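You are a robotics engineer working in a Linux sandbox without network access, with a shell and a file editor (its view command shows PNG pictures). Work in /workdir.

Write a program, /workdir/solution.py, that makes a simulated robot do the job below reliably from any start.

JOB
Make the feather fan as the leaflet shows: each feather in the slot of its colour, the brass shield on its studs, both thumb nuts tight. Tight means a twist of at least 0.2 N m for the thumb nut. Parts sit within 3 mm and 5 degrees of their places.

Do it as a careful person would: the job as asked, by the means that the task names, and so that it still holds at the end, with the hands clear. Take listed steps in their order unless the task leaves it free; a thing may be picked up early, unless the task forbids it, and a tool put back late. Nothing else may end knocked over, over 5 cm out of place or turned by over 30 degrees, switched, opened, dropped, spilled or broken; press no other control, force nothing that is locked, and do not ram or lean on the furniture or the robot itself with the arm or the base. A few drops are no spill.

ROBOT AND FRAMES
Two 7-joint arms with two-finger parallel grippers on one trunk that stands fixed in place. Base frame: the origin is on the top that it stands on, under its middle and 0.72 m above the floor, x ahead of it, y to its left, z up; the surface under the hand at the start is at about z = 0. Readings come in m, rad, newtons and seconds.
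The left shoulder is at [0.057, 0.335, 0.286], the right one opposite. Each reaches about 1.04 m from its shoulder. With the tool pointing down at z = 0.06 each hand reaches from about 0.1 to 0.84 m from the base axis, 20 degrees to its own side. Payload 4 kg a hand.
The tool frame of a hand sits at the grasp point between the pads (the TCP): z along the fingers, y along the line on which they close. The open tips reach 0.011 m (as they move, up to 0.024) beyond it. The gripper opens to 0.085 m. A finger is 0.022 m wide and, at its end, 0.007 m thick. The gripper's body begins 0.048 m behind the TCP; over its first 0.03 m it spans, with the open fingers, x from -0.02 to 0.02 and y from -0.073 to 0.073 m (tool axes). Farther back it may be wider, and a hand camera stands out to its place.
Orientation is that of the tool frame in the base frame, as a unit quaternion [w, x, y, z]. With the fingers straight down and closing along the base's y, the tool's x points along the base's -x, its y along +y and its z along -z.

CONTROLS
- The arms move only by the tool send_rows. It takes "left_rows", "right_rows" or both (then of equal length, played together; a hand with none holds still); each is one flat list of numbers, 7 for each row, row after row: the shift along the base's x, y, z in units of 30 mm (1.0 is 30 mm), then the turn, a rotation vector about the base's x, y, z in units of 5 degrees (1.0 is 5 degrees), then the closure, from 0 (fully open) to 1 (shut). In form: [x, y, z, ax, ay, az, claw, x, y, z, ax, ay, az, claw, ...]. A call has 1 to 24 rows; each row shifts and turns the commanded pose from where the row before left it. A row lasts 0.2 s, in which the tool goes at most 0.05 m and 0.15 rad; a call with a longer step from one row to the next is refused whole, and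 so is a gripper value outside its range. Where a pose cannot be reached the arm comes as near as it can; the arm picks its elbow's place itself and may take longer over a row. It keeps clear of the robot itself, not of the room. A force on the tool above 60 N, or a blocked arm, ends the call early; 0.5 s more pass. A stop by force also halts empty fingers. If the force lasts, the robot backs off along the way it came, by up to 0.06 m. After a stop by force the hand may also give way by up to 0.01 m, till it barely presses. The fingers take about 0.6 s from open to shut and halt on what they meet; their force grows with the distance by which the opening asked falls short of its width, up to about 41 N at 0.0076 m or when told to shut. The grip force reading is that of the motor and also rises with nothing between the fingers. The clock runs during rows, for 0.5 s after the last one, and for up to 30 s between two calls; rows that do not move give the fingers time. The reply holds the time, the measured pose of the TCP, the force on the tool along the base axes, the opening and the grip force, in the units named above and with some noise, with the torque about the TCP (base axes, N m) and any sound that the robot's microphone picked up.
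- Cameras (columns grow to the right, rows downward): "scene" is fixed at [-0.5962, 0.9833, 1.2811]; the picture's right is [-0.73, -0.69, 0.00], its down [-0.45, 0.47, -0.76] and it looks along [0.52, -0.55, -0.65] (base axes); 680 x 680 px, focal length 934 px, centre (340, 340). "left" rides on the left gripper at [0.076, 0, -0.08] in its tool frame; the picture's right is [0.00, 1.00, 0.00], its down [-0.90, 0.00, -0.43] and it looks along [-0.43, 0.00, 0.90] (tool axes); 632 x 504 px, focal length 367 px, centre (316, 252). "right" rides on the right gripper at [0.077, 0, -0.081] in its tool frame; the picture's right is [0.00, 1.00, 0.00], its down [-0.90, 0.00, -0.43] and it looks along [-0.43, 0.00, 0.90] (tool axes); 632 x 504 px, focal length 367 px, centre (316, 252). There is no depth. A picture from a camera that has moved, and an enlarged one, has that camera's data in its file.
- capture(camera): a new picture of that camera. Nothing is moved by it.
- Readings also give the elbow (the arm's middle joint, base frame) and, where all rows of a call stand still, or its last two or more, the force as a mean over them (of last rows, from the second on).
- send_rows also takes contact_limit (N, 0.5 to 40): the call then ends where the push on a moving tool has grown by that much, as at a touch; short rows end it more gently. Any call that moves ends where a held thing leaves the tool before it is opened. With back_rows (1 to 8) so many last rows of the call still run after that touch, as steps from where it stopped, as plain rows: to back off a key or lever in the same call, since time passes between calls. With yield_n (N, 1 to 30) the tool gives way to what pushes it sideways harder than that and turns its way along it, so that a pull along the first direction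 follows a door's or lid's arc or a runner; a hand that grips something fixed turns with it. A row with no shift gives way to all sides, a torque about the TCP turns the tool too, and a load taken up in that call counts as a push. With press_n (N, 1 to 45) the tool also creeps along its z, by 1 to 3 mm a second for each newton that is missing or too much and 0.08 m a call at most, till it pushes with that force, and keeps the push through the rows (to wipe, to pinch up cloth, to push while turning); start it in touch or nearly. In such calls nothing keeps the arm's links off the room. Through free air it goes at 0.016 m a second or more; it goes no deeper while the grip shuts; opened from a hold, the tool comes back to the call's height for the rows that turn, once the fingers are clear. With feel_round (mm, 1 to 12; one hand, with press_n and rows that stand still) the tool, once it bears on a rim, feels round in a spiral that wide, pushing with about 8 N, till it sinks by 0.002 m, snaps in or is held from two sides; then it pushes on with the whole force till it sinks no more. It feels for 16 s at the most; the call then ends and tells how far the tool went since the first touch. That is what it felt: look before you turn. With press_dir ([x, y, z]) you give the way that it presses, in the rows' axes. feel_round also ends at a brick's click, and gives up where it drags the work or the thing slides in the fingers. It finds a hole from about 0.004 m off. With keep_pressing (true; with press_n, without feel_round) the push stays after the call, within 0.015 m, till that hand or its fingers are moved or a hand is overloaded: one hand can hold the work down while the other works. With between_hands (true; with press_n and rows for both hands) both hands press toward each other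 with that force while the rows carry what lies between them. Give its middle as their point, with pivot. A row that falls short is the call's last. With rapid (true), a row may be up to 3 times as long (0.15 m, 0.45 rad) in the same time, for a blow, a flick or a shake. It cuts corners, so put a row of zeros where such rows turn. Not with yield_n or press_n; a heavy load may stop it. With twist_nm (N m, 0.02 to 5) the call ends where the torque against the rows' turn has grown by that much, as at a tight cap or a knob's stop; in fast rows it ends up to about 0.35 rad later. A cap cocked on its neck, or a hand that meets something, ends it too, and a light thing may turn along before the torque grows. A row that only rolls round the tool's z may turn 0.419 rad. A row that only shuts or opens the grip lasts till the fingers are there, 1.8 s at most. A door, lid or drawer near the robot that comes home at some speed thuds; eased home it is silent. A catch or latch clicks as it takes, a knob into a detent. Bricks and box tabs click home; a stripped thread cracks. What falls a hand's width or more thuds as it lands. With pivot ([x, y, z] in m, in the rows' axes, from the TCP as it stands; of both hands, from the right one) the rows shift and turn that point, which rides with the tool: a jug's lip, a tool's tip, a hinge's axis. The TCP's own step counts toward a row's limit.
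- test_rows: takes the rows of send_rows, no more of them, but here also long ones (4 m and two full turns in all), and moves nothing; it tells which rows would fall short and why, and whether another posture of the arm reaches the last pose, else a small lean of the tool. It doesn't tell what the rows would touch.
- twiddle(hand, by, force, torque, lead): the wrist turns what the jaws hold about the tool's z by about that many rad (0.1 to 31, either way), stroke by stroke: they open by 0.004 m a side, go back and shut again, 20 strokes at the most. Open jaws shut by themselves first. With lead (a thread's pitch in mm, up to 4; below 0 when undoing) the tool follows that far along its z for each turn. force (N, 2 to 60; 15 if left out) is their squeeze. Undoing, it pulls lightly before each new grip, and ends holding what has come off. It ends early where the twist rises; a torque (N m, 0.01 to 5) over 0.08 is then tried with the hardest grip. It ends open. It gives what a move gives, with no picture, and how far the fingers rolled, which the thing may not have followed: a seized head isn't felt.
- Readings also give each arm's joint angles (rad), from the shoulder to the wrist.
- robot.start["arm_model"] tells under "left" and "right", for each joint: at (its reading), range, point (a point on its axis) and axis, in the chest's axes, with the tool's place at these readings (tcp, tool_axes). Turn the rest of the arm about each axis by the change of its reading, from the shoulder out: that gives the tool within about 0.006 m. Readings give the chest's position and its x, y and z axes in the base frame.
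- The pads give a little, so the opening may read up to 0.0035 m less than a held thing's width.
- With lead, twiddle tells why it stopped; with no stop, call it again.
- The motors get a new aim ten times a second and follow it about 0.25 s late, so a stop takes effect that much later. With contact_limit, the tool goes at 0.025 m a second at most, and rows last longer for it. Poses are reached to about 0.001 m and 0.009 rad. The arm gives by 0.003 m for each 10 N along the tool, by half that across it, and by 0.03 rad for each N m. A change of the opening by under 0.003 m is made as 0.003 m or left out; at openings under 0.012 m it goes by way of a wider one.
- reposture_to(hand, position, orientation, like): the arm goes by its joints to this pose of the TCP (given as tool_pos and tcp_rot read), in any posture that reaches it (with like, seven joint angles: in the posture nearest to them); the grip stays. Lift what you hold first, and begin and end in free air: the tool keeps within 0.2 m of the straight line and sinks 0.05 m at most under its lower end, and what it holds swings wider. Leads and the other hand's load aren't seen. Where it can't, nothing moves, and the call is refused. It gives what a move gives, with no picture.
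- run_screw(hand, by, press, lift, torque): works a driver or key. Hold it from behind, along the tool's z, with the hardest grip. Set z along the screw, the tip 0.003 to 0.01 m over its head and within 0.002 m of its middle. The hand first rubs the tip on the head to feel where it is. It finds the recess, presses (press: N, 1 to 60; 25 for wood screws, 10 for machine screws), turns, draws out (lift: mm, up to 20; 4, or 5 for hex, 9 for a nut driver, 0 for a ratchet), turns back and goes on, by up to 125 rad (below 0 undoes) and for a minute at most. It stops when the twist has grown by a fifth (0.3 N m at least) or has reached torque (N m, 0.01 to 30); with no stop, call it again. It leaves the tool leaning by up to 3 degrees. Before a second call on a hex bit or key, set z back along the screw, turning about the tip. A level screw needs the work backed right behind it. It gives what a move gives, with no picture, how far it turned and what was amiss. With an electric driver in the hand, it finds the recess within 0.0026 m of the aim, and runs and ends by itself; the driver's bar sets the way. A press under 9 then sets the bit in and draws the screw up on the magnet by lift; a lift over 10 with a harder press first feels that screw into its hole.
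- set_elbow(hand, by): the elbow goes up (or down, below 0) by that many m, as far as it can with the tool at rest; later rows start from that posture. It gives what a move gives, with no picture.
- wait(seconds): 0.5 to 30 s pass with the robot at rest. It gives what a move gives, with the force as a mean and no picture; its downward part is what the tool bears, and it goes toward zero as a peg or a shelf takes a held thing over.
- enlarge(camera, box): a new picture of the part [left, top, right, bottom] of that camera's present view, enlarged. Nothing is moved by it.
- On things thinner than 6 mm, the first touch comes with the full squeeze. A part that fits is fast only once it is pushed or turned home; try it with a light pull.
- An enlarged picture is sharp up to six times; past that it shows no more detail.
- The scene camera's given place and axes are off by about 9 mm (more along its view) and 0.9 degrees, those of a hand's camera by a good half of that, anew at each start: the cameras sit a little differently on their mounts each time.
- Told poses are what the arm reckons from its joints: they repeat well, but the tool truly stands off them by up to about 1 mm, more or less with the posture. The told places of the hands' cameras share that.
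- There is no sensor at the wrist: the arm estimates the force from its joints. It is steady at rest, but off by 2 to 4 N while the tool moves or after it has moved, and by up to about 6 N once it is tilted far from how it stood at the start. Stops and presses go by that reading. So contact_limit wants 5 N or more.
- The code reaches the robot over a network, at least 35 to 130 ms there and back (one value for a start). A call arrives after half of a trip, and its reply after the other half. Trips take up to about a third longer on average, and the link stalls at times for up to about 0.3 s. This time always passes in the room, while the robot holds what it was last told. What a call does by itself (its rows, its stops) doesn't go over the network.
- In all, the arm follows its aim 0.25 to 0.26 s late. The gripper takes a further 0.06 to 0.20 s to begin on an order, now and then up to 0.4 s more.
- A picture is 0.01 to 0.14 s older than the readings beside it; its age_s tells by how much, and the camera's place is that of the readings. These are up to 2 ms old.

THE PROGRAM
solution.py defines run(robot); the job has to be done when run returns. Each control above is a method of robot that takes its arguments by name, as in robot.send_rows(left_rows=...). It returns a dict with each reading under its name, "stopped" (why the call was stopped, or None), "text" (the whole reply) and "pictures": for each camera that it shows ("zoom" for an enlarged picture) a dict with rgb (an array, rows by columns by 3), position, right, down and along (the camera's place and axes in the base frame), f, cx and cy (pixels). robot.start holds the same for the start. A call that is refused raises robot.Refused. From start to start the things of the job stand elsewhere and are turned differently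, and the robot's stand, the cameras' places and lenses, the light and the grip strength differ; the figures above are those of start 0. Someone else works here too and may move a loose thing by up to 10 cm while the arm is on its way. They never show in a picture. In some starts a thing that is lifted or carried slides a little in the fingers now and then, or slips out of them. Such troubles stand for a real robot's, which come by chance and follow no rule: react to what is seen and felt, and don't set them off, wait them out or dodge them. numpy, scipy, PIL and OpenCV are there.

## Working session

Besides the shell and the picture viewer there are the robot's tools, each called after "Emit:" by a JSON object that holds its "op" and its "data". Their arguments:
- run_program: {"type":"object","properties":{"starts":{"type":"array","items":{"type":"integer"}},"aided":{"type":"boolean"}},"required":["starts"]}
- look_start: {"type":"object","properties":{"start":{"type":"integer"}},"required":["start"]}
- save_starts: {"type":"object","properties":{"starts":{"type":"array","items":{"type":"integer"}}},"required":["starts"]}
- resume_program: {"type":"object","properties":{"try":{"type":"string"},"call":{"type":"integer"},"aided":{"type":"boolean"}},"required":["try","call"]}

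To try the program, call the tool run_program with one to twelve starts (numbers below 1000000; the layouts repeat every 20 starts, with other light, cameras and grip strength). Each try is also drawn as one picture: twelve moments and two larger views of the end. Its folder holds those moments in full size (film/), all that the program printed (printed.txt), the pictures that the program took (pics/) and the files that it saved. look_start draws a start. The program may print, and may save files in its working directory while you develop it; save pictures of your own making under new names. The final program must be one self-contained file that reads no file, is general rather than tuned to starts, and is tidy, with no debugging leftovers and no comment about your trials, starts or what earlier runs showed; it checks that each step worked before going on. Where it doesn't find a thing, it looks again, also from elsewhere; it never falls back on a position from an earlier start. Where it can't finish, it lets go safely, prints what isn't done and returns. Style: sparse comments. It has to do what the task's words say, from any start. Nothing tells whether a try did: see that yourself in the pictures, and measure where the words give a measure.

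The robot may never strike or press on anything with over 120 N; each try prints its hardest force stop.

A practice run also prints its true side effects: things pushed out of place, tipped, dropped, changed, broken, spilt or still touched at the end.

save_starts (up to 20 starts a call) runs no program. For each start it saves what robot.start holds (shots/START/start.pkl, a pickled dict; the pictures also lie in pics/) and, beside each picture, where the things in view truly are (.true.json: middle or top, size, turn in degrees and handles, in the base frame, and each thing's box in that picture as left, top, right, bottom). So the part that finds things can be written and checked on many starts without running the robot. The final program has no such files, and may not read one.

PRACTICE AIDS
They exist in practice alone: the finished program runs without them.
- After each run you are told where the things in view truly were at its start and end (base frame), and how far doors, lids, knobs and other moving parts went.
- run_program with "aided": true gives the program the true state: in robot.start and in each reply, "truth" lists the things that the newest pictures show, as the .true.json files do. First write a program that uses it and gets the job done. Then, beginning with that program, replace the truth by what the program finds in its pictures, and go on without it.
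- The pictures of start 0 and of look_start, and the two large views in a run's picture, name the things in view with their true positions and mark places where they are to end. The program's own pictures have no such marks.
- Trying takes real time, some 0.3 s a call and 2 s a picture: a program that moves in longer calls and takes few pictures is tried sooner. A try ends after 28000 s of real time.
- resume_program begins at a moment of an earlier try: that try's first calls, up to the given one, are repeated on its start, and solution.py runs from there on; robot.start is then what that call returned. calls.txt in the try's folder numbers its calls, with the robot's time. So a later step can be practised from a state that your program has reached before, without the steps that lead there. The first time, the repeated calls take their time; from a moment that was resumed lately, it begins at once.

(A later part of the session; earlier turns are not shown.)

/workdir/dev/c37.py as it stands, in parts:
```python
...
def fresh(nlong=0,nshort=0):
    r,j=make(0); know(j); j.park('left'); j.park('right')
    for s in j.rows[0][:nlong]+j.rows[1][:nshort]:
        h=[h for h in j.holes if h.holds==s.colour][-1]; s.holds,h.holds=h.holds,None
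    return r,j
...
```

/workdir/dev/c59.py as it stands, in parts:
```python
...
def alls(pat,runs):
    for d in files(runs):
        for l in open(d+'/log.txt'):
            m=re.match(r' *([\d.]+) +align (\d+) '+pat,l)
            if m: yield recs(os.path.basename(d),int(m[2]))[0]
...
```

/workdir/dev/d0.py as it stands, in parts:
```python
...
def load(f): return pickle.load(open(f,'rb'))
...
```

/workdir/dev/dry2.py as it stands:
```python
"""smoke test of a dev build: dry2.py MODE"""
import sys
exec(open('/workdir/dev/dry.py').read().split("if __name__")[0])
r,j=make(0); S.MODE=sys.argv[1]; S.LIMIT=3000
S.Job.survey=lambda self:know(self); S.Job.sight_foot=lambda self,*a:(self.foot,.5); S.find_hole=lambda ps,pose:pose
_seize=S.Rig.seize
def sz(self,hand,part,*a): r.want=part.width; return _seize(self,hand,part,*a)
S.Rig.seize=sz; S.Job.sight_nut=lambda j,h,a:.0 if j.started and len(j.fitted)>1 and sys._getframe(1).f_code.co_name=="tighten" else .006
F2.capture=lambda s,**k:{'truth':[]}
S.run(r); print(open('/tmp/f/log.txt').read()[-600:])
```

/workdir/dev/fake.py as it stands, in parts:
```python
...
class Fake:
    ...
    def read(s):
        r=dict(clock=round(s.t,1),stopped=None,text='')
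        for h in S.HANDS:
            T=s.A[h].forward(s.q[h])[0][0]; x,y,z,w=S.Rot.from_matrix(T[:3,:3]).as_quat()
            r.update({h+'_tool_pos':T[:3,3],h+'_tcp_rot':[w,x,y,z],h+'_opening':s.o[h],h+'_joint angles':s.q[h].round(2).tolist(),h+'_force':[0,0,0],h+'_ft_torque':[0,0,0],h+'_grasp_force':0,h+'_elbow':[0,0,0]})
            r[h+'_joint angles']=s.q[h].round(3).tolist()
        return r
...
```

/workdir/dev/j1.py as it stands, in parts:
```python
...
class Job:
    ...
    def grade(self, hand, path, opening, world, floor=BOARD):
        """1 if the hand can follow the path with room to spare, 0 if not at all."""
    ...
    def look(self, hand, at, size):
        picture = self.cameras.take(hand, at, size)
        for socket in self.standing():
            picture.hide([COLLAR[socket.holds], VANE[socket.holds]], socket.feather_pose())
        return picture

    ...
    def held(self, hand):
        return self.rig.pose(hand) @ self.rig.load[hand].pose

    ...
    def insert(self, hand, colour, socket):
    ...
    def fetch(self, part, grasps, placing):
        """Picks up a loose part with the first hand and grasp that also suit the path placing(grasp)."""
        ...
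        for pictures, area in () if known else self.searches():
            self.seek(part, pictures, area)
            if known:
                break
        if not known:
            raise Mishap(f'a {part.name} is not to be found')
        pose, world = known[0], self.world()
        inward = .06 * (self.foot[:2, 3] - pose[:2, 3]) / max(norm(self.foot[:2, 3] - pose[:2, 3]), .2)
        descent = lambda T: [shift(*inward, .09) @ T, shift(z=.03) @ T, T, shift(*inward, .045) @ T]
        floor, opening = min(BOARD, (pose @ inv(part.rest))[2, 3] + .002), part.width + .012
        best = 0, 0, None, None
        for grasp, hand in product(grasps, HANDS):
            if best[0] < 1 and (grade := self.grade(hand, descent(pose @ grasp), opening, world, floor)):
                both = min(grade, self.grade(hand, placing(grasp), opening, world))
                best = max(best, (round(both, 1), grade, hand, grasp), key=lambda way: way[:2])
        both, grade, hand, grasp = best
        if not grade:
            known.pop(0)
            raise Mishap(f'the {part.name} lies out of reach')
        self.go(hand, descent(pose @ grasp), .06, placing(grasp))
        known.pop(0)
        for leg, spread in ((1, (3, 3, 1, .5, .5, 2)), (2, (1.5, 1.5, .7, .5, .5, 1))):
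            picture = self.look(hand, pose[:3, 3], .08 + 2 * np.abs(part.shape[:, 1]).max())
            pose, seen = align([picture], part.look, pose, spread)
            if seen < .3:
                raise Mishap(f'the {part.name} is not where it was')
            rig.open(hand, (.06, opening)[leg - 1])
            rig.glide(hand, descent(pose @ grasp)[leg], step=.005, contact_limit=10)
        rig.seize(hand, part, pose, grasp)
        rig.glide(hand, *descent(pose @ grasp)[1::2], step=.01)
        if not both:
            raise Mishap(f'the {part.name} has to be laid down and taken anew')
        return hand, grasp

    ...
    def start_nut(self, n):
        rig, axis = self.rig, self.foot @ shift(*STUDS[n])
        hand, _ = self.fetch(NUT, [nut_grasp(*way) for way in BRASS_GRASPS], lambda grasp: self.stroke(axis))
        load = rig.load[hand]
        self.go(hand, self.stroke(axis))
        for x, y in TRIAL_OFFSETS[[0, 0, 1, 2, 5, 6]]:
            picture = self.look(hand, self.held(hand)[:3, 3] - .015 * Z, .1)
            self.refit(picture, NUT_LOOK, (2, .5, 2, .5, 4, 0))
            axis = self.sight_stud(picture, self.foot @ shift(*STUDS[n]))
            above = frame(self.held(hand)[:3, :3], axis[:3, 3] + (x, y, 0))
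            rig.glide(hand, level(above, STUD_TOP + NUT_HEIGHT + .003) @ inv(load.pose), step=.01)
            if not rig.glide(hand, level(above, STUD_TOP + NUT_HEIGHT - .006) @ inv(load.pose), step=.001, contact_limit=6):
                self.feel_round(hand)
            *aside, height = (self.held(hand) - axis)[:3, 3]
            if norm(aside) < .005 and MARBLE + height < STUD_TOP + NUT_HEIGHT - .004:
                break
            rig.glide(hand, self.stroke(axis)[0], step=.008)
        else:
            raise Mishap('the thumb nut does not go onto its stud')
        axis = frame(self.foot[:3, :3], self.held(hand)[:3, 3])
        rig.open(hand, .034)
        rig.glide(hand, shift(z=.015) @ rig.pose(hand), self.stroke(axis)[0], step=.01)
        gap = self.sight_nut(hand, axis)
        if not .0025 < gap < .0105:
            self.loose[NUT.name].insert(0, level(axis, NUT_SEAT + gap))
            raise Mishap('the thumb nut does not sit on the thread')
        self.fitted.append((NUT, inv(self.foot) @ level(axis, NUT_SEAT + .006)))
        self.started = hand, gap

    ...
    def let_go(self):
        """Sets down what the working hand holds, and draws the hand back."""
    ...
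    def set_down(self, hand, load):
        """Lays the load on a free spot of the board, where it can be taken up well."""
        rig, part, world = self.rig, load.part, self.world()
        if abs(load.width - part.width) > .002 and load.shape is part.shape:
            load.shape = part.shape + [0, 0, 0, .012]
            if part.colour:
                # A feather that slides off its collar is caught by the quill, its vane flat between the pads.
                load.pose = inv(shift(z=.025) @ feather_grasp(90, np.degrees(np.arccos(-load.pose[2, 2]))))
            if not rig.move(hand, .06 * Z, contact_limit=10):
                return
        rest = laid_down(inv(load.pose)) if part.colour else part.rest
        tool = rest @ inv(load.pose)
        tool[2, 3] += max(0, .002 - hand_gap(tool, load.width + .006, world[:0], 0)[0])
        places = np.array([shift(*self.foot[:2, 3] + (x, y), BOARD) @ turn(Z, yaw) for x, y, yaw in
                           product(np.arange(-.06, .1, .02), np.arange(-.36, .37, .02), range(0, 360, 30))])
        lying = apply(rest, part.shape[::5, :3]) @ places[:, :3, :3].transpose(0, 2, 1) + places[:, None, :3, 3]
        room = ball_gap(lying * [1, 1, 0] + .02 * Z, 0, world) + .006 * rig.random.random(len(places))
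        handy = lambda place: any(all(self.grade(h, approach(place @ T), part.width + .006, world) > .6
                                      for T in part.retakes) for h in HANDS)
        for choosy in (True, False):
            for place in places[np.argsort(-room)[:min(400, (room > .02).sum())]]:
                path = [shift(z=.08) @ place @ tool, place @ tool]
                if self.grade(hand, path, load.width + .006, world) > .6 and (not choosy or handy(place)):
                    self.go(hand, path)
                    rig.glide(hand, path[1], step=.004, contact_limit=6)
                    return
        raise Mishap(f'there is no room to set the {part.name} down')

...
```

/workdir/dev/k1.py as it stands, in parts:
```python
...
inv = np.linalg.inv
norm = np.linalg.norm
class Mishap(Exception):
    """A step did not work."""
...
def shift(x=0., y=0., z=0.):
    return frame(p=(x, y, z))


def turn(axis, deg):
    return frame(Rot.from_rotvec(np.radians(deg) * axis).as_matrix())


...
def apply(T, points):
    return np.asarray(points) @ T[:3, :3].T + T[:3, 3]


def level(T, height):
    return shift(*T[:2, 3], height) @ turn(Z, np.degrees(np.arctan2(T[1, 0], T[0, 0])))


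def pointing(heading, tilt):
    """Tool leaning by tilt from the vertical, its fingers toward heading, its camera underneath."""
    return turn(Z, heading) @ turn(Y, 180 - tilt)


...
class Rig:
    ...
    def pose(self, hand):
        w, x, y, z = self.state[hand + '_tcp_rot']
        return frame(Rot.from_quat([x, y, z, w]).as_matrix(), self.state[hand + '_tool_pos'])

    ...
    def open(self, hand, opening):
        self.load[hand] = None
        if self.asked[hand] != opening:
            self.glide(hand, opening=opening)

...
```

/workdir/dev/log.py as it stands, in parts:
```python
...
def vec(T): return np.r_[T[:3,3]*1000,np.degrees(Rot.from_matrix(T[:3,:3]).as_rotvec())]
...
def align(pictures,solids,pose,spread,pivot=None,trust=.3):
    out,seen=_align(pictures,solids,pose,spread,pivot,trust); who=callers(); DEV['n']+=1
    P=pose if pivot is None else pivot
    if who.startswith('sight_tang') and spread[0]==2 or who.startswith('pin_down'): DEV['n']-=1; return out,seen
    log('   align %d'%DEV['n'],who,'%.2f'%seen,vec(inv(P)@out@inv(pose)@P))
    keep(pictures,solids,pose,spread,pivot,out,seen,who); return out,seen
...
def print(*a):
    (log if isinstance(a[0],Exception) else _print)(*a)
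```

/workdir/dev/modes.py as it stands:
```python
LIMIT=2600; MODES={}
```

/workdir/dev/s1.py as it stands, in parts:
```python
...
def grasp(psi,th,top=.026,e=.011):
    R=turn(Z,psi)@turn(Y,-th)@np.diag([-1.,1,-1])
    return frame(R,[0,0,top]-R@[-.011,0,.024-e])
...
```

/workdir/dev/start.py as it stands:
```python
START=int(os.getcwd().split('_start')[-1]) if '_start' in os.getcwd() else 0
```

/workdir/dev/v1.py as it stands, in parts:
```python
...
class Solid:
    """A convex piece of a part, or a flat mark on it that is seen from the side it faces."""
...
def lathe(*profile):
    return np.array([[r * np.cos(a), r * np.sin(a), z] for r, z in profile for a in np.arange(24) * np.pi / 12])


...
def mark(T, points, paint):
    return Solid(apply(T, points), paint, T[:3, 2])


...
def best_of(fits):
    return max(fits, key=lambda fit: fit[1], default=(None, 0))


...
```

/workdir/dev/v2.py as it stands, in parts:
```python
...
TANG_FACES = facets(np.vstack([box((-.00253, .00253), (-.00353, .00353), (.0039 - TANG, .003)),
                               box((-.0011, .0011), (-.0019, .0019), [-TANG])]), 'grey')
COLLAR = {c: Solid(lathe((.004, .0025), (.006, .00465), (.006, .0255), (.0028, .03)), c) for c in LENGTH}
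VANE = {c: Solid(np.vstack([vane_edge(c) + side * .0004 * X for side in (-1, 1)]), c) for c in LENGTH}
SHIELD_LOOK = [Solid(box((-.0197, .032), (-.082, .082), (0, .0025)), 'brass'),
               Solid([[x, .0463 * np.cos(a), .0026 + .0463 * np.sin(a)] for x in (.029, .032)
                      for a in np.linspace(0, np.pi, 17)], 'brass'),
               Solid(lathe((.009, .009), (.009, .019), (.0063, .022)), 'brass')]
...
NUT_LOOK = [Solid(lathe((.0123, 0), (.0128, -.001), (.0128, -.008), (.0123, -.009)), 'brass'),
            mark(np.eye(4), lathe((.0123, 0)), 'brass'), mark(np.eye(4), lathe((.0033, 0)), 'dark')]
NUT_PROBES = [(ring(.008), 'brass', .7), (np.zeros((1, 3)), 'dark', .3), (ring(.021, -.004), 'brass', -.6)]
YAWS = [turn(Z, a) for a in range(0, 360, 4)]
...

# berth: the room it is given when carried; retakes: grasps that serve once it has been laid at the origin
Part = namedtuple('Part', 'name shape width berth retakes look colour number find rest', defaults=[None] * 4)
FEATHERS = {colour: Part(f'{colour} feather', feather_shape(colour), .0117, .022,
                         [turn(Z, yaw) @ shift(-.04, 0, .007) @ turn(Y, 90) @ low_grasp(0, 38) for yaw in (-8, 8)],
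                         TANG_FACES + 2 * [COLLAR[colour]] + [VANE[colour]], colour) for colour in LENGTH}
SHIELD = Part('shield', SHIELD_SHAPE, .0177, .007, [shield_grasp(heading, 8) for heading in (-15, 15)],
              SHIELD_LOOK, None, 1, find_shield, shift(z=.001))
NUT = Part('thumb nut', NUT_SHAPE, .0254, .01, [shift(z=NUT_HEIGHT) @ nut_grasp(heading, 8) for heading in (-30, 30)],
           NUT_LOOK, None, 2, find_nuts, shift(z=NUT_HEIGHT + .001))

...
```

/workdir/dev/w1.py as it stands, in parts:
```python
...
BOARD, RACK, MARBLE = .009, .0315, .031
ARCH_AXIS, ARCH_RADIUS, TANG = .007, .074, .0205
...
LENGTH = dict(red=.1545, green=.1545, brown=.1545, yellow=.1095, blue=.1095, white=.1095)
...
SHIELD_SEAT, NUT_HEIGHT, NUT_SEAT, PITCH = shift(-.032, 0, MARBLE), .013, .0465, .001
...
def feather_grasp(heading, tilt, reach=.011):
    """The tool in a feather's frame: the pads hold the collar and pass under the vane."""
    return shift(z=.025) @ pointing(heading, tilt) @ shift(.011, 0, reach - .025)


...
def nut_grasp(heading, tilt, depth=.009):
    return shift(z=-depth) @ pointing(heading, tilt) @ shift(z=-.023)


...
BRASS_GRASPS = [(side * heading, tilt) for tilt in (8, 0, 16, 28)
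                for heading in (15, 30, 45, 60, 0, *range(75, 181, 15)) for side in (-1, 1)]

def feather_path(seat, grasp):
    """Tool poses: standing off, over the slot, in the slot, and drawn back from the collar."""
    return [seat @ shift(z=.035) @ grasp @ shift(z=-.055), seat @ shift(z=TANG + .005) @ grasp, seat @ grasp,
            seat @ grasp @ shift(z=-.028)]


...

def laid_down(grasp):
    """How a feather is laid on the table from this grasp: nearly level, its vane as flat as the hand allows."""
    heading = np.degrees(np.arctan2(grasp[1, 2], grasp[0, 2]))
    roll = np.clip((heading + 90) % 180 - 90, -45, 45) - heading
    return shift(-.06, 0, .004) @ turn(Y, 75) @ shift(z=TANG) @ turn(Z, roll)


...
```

```bash
cd /workdir/dev; python - <<'EOF'
import re
def sub(f,a,b):
    s=open(f).read(); assert s.count(a)==1,(f,a,s.count(a)); open(f,'w').write(s.replace(a,b))
sub('w1.py','''

def feather_path(seat, grasp):''','''# A nut that lies collar up is taken from the side, to be turned over, or else from above, to be moved.
NUT_GRASPS = [nut_grasp(*way) for way in BRASS_GRASPS] + [
    shift(z=-.0055) @ pointing(heading, tilt) @ shift(x, 0, z)
    for tilt, x, z in ((115, .0085, -.02), (180, 0, -.0205), (195, 0, -.0205)) for heading in range(0, 360, 15)]


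def feather_path(seat, grasp):''')
sub('w1.py','''def laid_down(grasp):
    """How a feather is laid on the table from this grasp: nearly level, its vane as flat as the hand allows."""
    heading = np.degrees(np.arctan2(grasp[1, 2], grasp[0, 2]))
    roll = np.clip((heading + 90) % 180 - 90, -45, 45) - heading
    return shift(-.06, 0, .004) @ turn(Y, 75) @ shift(z=TANG) @ turn(Z, roll)
''','''def heading_and_tilt(grasp):
    return np.degrees([np.arctan2(grasp[1, 2], grasp[0, 2]), np.arccos(np.clip(-grasp[2, 2], -1, 1))])


def feather_laid(grasp):
    """How a feather is laid on the table from this grasp: nearly level, its vane as flat as the hand allows."""
    heading, _ = heading_and_tilt(grasp)
    roll = np.clip((heading + 90) % 180 - 90, -45, 45) - heading
    return shift(-.06, 0, .004) @ turn(Y, 75) @ shift(z=TANG) @ turn(Z, roll)


def nut_laid(grasp):
    """Flat or, if it is held from the side, so far over on its edge that it tips collar down."""
    heading, tilt = heading_and_tilt(grasp)
    lean, height = (0, .014) if tilt < 60 else (tilt - 45, .016) if tilt < 145 else (180, .001)
    return shift(z=height) @ turn(Y, lean) @ turn(Z, -heading)
''')
sub('v2.py','''NUT_PROBES =''','''NUT_OVER = shift(z=-.009) @ turn(X, 180)
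NUT_BOTH_SIDES = NUT_LOOK + NUT_LOOK[2:] + [Solid(lathe((.007, -.009), (.007, -.013)), 'brass')]
NUT_BOTH_SIDES += [mark(NUT_OVER, lathe((.0123, 0)), 'brass')] + 2 * [mark(NUT_OVER, lathe((.0033, .004)), 'dark')]
NUT_PROBES =''')
sub('v2.py','''# berth: the room it is given when carried; retakes: grasps that serve once it has been laid at the origin
Part = namedtuple('Part', 'name shape width berth retakes look colour number find rest', defaults=[None] * 4)''',
'''# berth: the room it is given when carried; retakes: grasps that serve once it has been laid at the origin;
# flips: the ways up that look alike from afar
Part = namedtuple('Part', 'name shape width berth retakes laid look colour number find flips', defaults=[None] * 4)''')
sub('v2.py','''                         TANG_FACES + 2 * [COLLAR[colour]] + [VANE[colour]], colour) for colour in LENGTH}''','''                         feather_laid, TANG_FACES + 2 * [COLLAR[colour]] + [VANE[colour]], colour) for colour in LENGTH}''')
sub('v2.py','''              SHIELD_LOOK, None, 1, find_shield, shift(z=.001))''','''              lambda grasp: shift(z=.001), SHIELD_LOOK, None, 1, find_shield, [np.eye(4)])''')
sub('v2.py','''           NUT_LOOK, None, 2, find_nuts, shift(z=NUT_HEIGHT + .001))''','''           nut_laid, NUT_BOTH_SIDES, None, 2, find_nuts, [np.eye(4), NUT_OVER])''')
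sub('j1.py','''        descent = lambda T: [shift(*inward, .09) @ T, shift(z=.03) @ T, T, shift(*inward, .045) @ T]
        floor, opening = min(BOARD, (pose @ inv(part.rest))[2, 3] + .002), part.width + .012
''','''        descent = lambda T: [shift(*inward * T[2, 2] ** 2, .09) @ T, shift(z=.03) @ T, T, shift(*inward, .045) @ T]
        floor = min(BOARD, *(apply(pose, solid.points)[:, 2].min() + .001 for solid in part.look))
        opening = part.width + .012
''')
sub('j1.py','''                both = min(grade, self.grade(hand, placing(grasp), opening, world))
                best = max(best, (round(both, 1), grade, hand, grasp), key=lambda way: way[:2])''','''                both = min(grade, self.grade(hand, placing(grasp), opening, world)) if grasp[2, 2] < 0 else 0
                best = max(best, (round(both, 1), min(grade, .5), hand, grasp), key=lambda way: way[:2])''')
sub('j1.py','''            pose, seen = align([picture], part.look, pose, spread)
            if seen < .3:
                raise Mishap(f'the {part.name} is not where it was')
''','''            pose, seen = best_of(align([picture], part.look, pose @ flip, spread, level(pose, pose[2, 3])) for flip in part.flips)
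            if seen < .3:
                raise Mishap(f'the {part.name} is not where it was')
            if pose[2, 2] * grasp[2, 2] > 0:
                known.insert(0, pose)
                raise Mishap(f'the {part.name} lies the other way up')
''')
sub('j1.py','''self.fetch(NUT, [nut_grasp(*way) for way in BRASS_GRASPS], lambda''','''self.fetch(NUT, NUT_GRASPS, lambda''')
sub('j1.py','''                load.pose = inv(shift(z=.025) @ feather_grasp(90, np.degrees(np.arccos(-load.pose[2, 2]))))''','''                load.pose = inv(shift(z=.025) @ feather_grasp(90, heading_and_tilt(load.pose)[1]))''')
sub('j1.py','''        rest = laid_down(inv(load.pose)) if part.colour else part.rest
''','''        rest = part.laid(inv(load.pose))
''')
EOF
grep -n "laid_down\|\.rest\b" *.py | grep -v "^c[0-9]"; ./build.sh log.py start.py modes.py e24.py
cat > c72.py <<'EOF'
exec(open('c59.py').read().split("if __name__")[0])
out={0:[],180:[]}
for r in alls('fetch<start_nut','02[4567]_*'):
    t=[t.get('tilt') for t in r['truth'] if 'nut' in t['name'] and norm(np.array(t['centre'][:2])-r['out'][:2,3])<.02]
    if not t: continue
    P=r['pose']; (a,sa),(b,sb)=[align(r['ps'],NUT.look,P@f,r['spread'],level(P,P[2,3])) for f in NUT.flips]
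    out[180*(t[0]>90)].append((r['spread'][0],r['seen'],sa,sb,sa-sb,norm((a-r['out'])[:3,3])*1000,apply(b,NUT.look[0].points)[:,2].min()*1000))
for k,v in out.items():
    v=np.array(v)
    for leg in (3,1.5): w=v[v[:,0]==leg]; print(k,leg,len(w),'up',np.percentile(w[:,2],[0,50,100]).round(2),'down',np.percentile(w[:,3],[0,50,100]).round(2),'diff',np.percentile(w[:,4],[0,5,50,95,100]).round(2),'move',np.percentile(w[:,5],[50,100]).round(1),w[:,6].round(1) if k else '')
EOF
python c72.py
```

```text
1910 /workdir/solution.py
0 3 63 up [0.37 0.49 0.55] down [0.25 0.31 0.37] diff [0.1  0.13 0.17 0.2  0.21] move [0.2 0.5] 
0 1.5 61 up [0.43 0.5  0.56] down [0.27 0.31 0.36] diff [0.14 0.16 0.19 0.21 0.23] move [0.1 0.5] 
180 3 8 up [0.31 0.36 0.43] down [0.39 0.46 0.5 ] diff [-0.1  -0.1  -0.09 -0.06 -0.06] move [0.  0.1] [8.6 9.5 9.6 9.8 9.  8.7 9.  9.2]
180 1.5 8 up [0.32 0.34 0.38] down [0.4  0.43 0.46] diff [-0.11 -0.1  -0.08 -0.07 -0.07] move [0.1 0.1] [7.9 8.8 9.1 9.2 8.4 8.3 9.1 9.3]
```

```bash
cd /workdir/dev; cat > c73.py <<'EOF'
import sys; sys.argv=['','none']
exec(open('/workdir/dev/c37.py').read())
for v in ([260,224,9],[230,60,9],[215,150,9],[300,-50,9],[225,300,9],[330,340,9],[262,110,33.5],[200,230,9],[170,200,0],[260,300,9]):
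    r,j=fresh(6,5); j.loose['shield']=[]; j.fitted.append((SHIELD,SHIELD_SEAT)); j.loose['thumb nut']=[shift(*np.array(v)/1000)@turn(X,180)]; r.want=.0254; j.sight_nut=lambda *a:.006; t=time.time(); S.DEV['job']=j
    print(v)
    for k in range(4):
        try: j.start_nut(1); print('   ok',k,round(time.time()-t),round(r.t)); break
        except Mishap as e:
            print('  ',e,round(time.time()-t))
            if not j.hand or not j.rig.load[j.hand]: break
            h=j.hand; L=j.rig.load[h]; print('   grasp',h,heading_and_tilt(inv(L.pose)))
            try: j.set_down(h,L)
            except Mishap as e: print('   FAIL',e); break
            T=j.held(h); j.rig.load[h]=None; j.let_go(); print('   laid',S.vec(T),'lean %.0f'%np.degrees(np.arccos(T[2,2])),round(time.time()-t),round(r.t))
            j.loose['thumb nut']=[level(T,.022) if T[2,2]>0 else T]
EOF
timeout 570 python c73.py
```

```text
[260, 224, 9]
   the thumb nut has to be laid down and taken anew 7
   grasp right [ 60. 165.]
   laid [ 389.2 -134.9   11.6 -127.1 -127.4    0.1] lean 180 14 55
   the left arm finds no way to [ 0.4 -0.1  0.1] 47
[230, 60, 9]
   the thumb nut has to be laid down and taken anew 11
   grasp right [ 15. 115.]
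   laid [269.9 -95.3  29.3  28.6  69.  -64.9] lean 70 15 63
   ok 1 16 87
[215, 150, 9]
   the thumb nut has to be laid down and taken anew 5
   grasp right [ -0. 115.]
   laid [ 369.6 -175.    29.3  -71.7   41.4  102.4] lean 70 13 63
   ok 1 18 93
[300, -50, 9]
LOW EASE left [ 1.6  1.4  0.8  0.8 -0.   2.  -2.3]
LOW EASE left [ 1.6  1.4  0.8  0.8 -0.   2.  -2.3]
LOW EASE left [ 1.6  1.4  0.8  0.8 -0.   2.  -2.3]
LOW EASE left [ 1.6  1.4  0.8  0.8 -0.   2.  -2.3]
LOW EASE left [ 1.6  1.4  0.8  0.8 -0.   2.  -2.3]
LOW EASE left [ 1.6  1.4  0.8  0.8 -0.   2.  -2.3]
LOW EASE left [ 1.6  1.4  0.8  0.8 -0.   2.  -2.3]
LOW EASE left [ 1.6  1.4  0.8  0.8 -0.   2.  -2.3]
LOW EASE left [ 1.6  1.4  0.8  0.8 -0.   2.  -2.3]
LOW EASE left [ 1.6  1.4  0.8  0.8 -0.   2.  -2.3]
LOW EASE left [ 1.6  1.5  0.8  0.7 -0.1  2.  -2.3]
LOW EASE left [ 1.6  1.5  0.8  0.7 -0.1  2.  -2.3]
LOW EASE left [ 1.6  1.5  0.8  0.7 -0.1  2.  -2.3]
LOW EASE left [ 1.6  1.5  0.8  0.7 -0.1  2.  -2.3]
LOW EASE left [ 1.6  1.5  0.8  0.7 -0.1  2.  -2.3]
LOW EASE left [ 1.5  1.5  0.8  0.7 -0.1  2.  -2.3]
LOW EASE left [ 1.5  1.5  0.8  0.7 -0.1  2.  -2.3]
LOW EASE left [ 1.5  1.5  0.8  0.7 -0.1  2.  -2.4]
LOW EASE left [ 1.5  1.5  0.8  0.7 -0.1  2.  -2.4]
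LOW EASE left [ 1.5  1.5  0.8  0.7 -0.1  2.  -2.4]
LOW EASE left [ 1.5  1.5  0.8  0.7 -0.1  2.  -2.4]
LOW EASE left [ 1.5  1.5  0.8  0.7 -0.1  2.  -2.4]
LOW EASE left [ 1.5  1.5  0.8  0.7 -0.1  2.  -2.3]
LOW EASE left [ 1.5  1.5  0.8  0.7 -0.1  2.  -2.3]
LOW EASE left [ 1.6  1.5  0.8  0.7 -0.1  2.  -2.3]
LOW EASE left [ 1.6  1.4  0.8  0.8 -0.1  1.9 -2.3]
LOW EASE left [ 1.6  1.4  0.8  0.8 -0.   1.9 -2.3]
LOW EASE left [ 1.6  1.4  0.8  0.9 -0.   1.9 -2.3]
   the thumb nut has to be laid down and taken anew 7
   grasp left [-75. 115.]
   laid [ 369.6 -195.1   29.5   56.9   43.7   39.1] lean 70 9 60
   ok 1 13 102
[225, 300, 9]
   the thumb nut has to be laid down and taken anew 7
   grasp left [ 90. 115.]
   laid [ 349.8 -154.7   29.4  -54.3   54.4  -77.6] lean 70 13 63
   ok 1 20 101
[330, 340, 9]
   the thumb nut has to be laid down and taken anew 4
   grasp right [  0. 165.]
   laid [269.8 -95.7  11.5  46.6 173.8  -0.2] lean 180 10 57
   the thumb nut has to be laid down and taken anew 12
   grasp right [ 30. 115.]
   laid [ 389.6 -115.1   29.3  -74.3   19.9   77.6] lean 70 13 94
   ok 2 22 130
[262, 110, 33.5]
   the thumb nut has to be laid down and taken anew 4
   grasp right [ -0. 115.]
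   laid [ 369.6 -175.    29.2  -71.7   41.4  102.4] lean 70 12 62
   ok 1 17 92
[200, 230, 9]
   the thumb nut has to be laid down and taken anew 13
   grasp left [105. 115.]
   laid [ 269.9 -154.7   29.4  -63.1   48.4  -90.1] lean 70 17 57
   ok 1 20 93
[170, 200, 0]
   the thumb nut has to be laid down and taken anew 4
   grasp right [ -0. 115.]
   laid [ 369.6 -175.    29.3  -71.7   41.4  102.4] lean 70 11 62
   ok 1 16 93
[260, 300, 9]
   the thumb nut has to be laid down and taken anew 2
   grasp right [-45. 115.]
   laid [ 329.5 -155.7   29.2   42.7   55.8   12.9] lean 70 5 57
   ok 1 7 84
```

```bash
cd /workdir/dev; sed -i 's/(tilt - 45, .016)/(tilt - 48, .016)/' w1.py; echo "LIMIT=2600; MODES={s:'brass' for s in range(103,111)}" > modes.py; ./build.sh log.py start.py modes.py e24.py; timeout 500 python dry2.py natural | tail -5; grep -c . /tmp/f/log.txt; grep -i -E "trace|error|MISHAP" /tmp/f/log.txt | head
```

```text
1910 /workdir/solution.py
1063.8 END 16 blue unseen
1063.8 END 32 yellow unseen
1063.8 END []
1063.8 real 53

138
```

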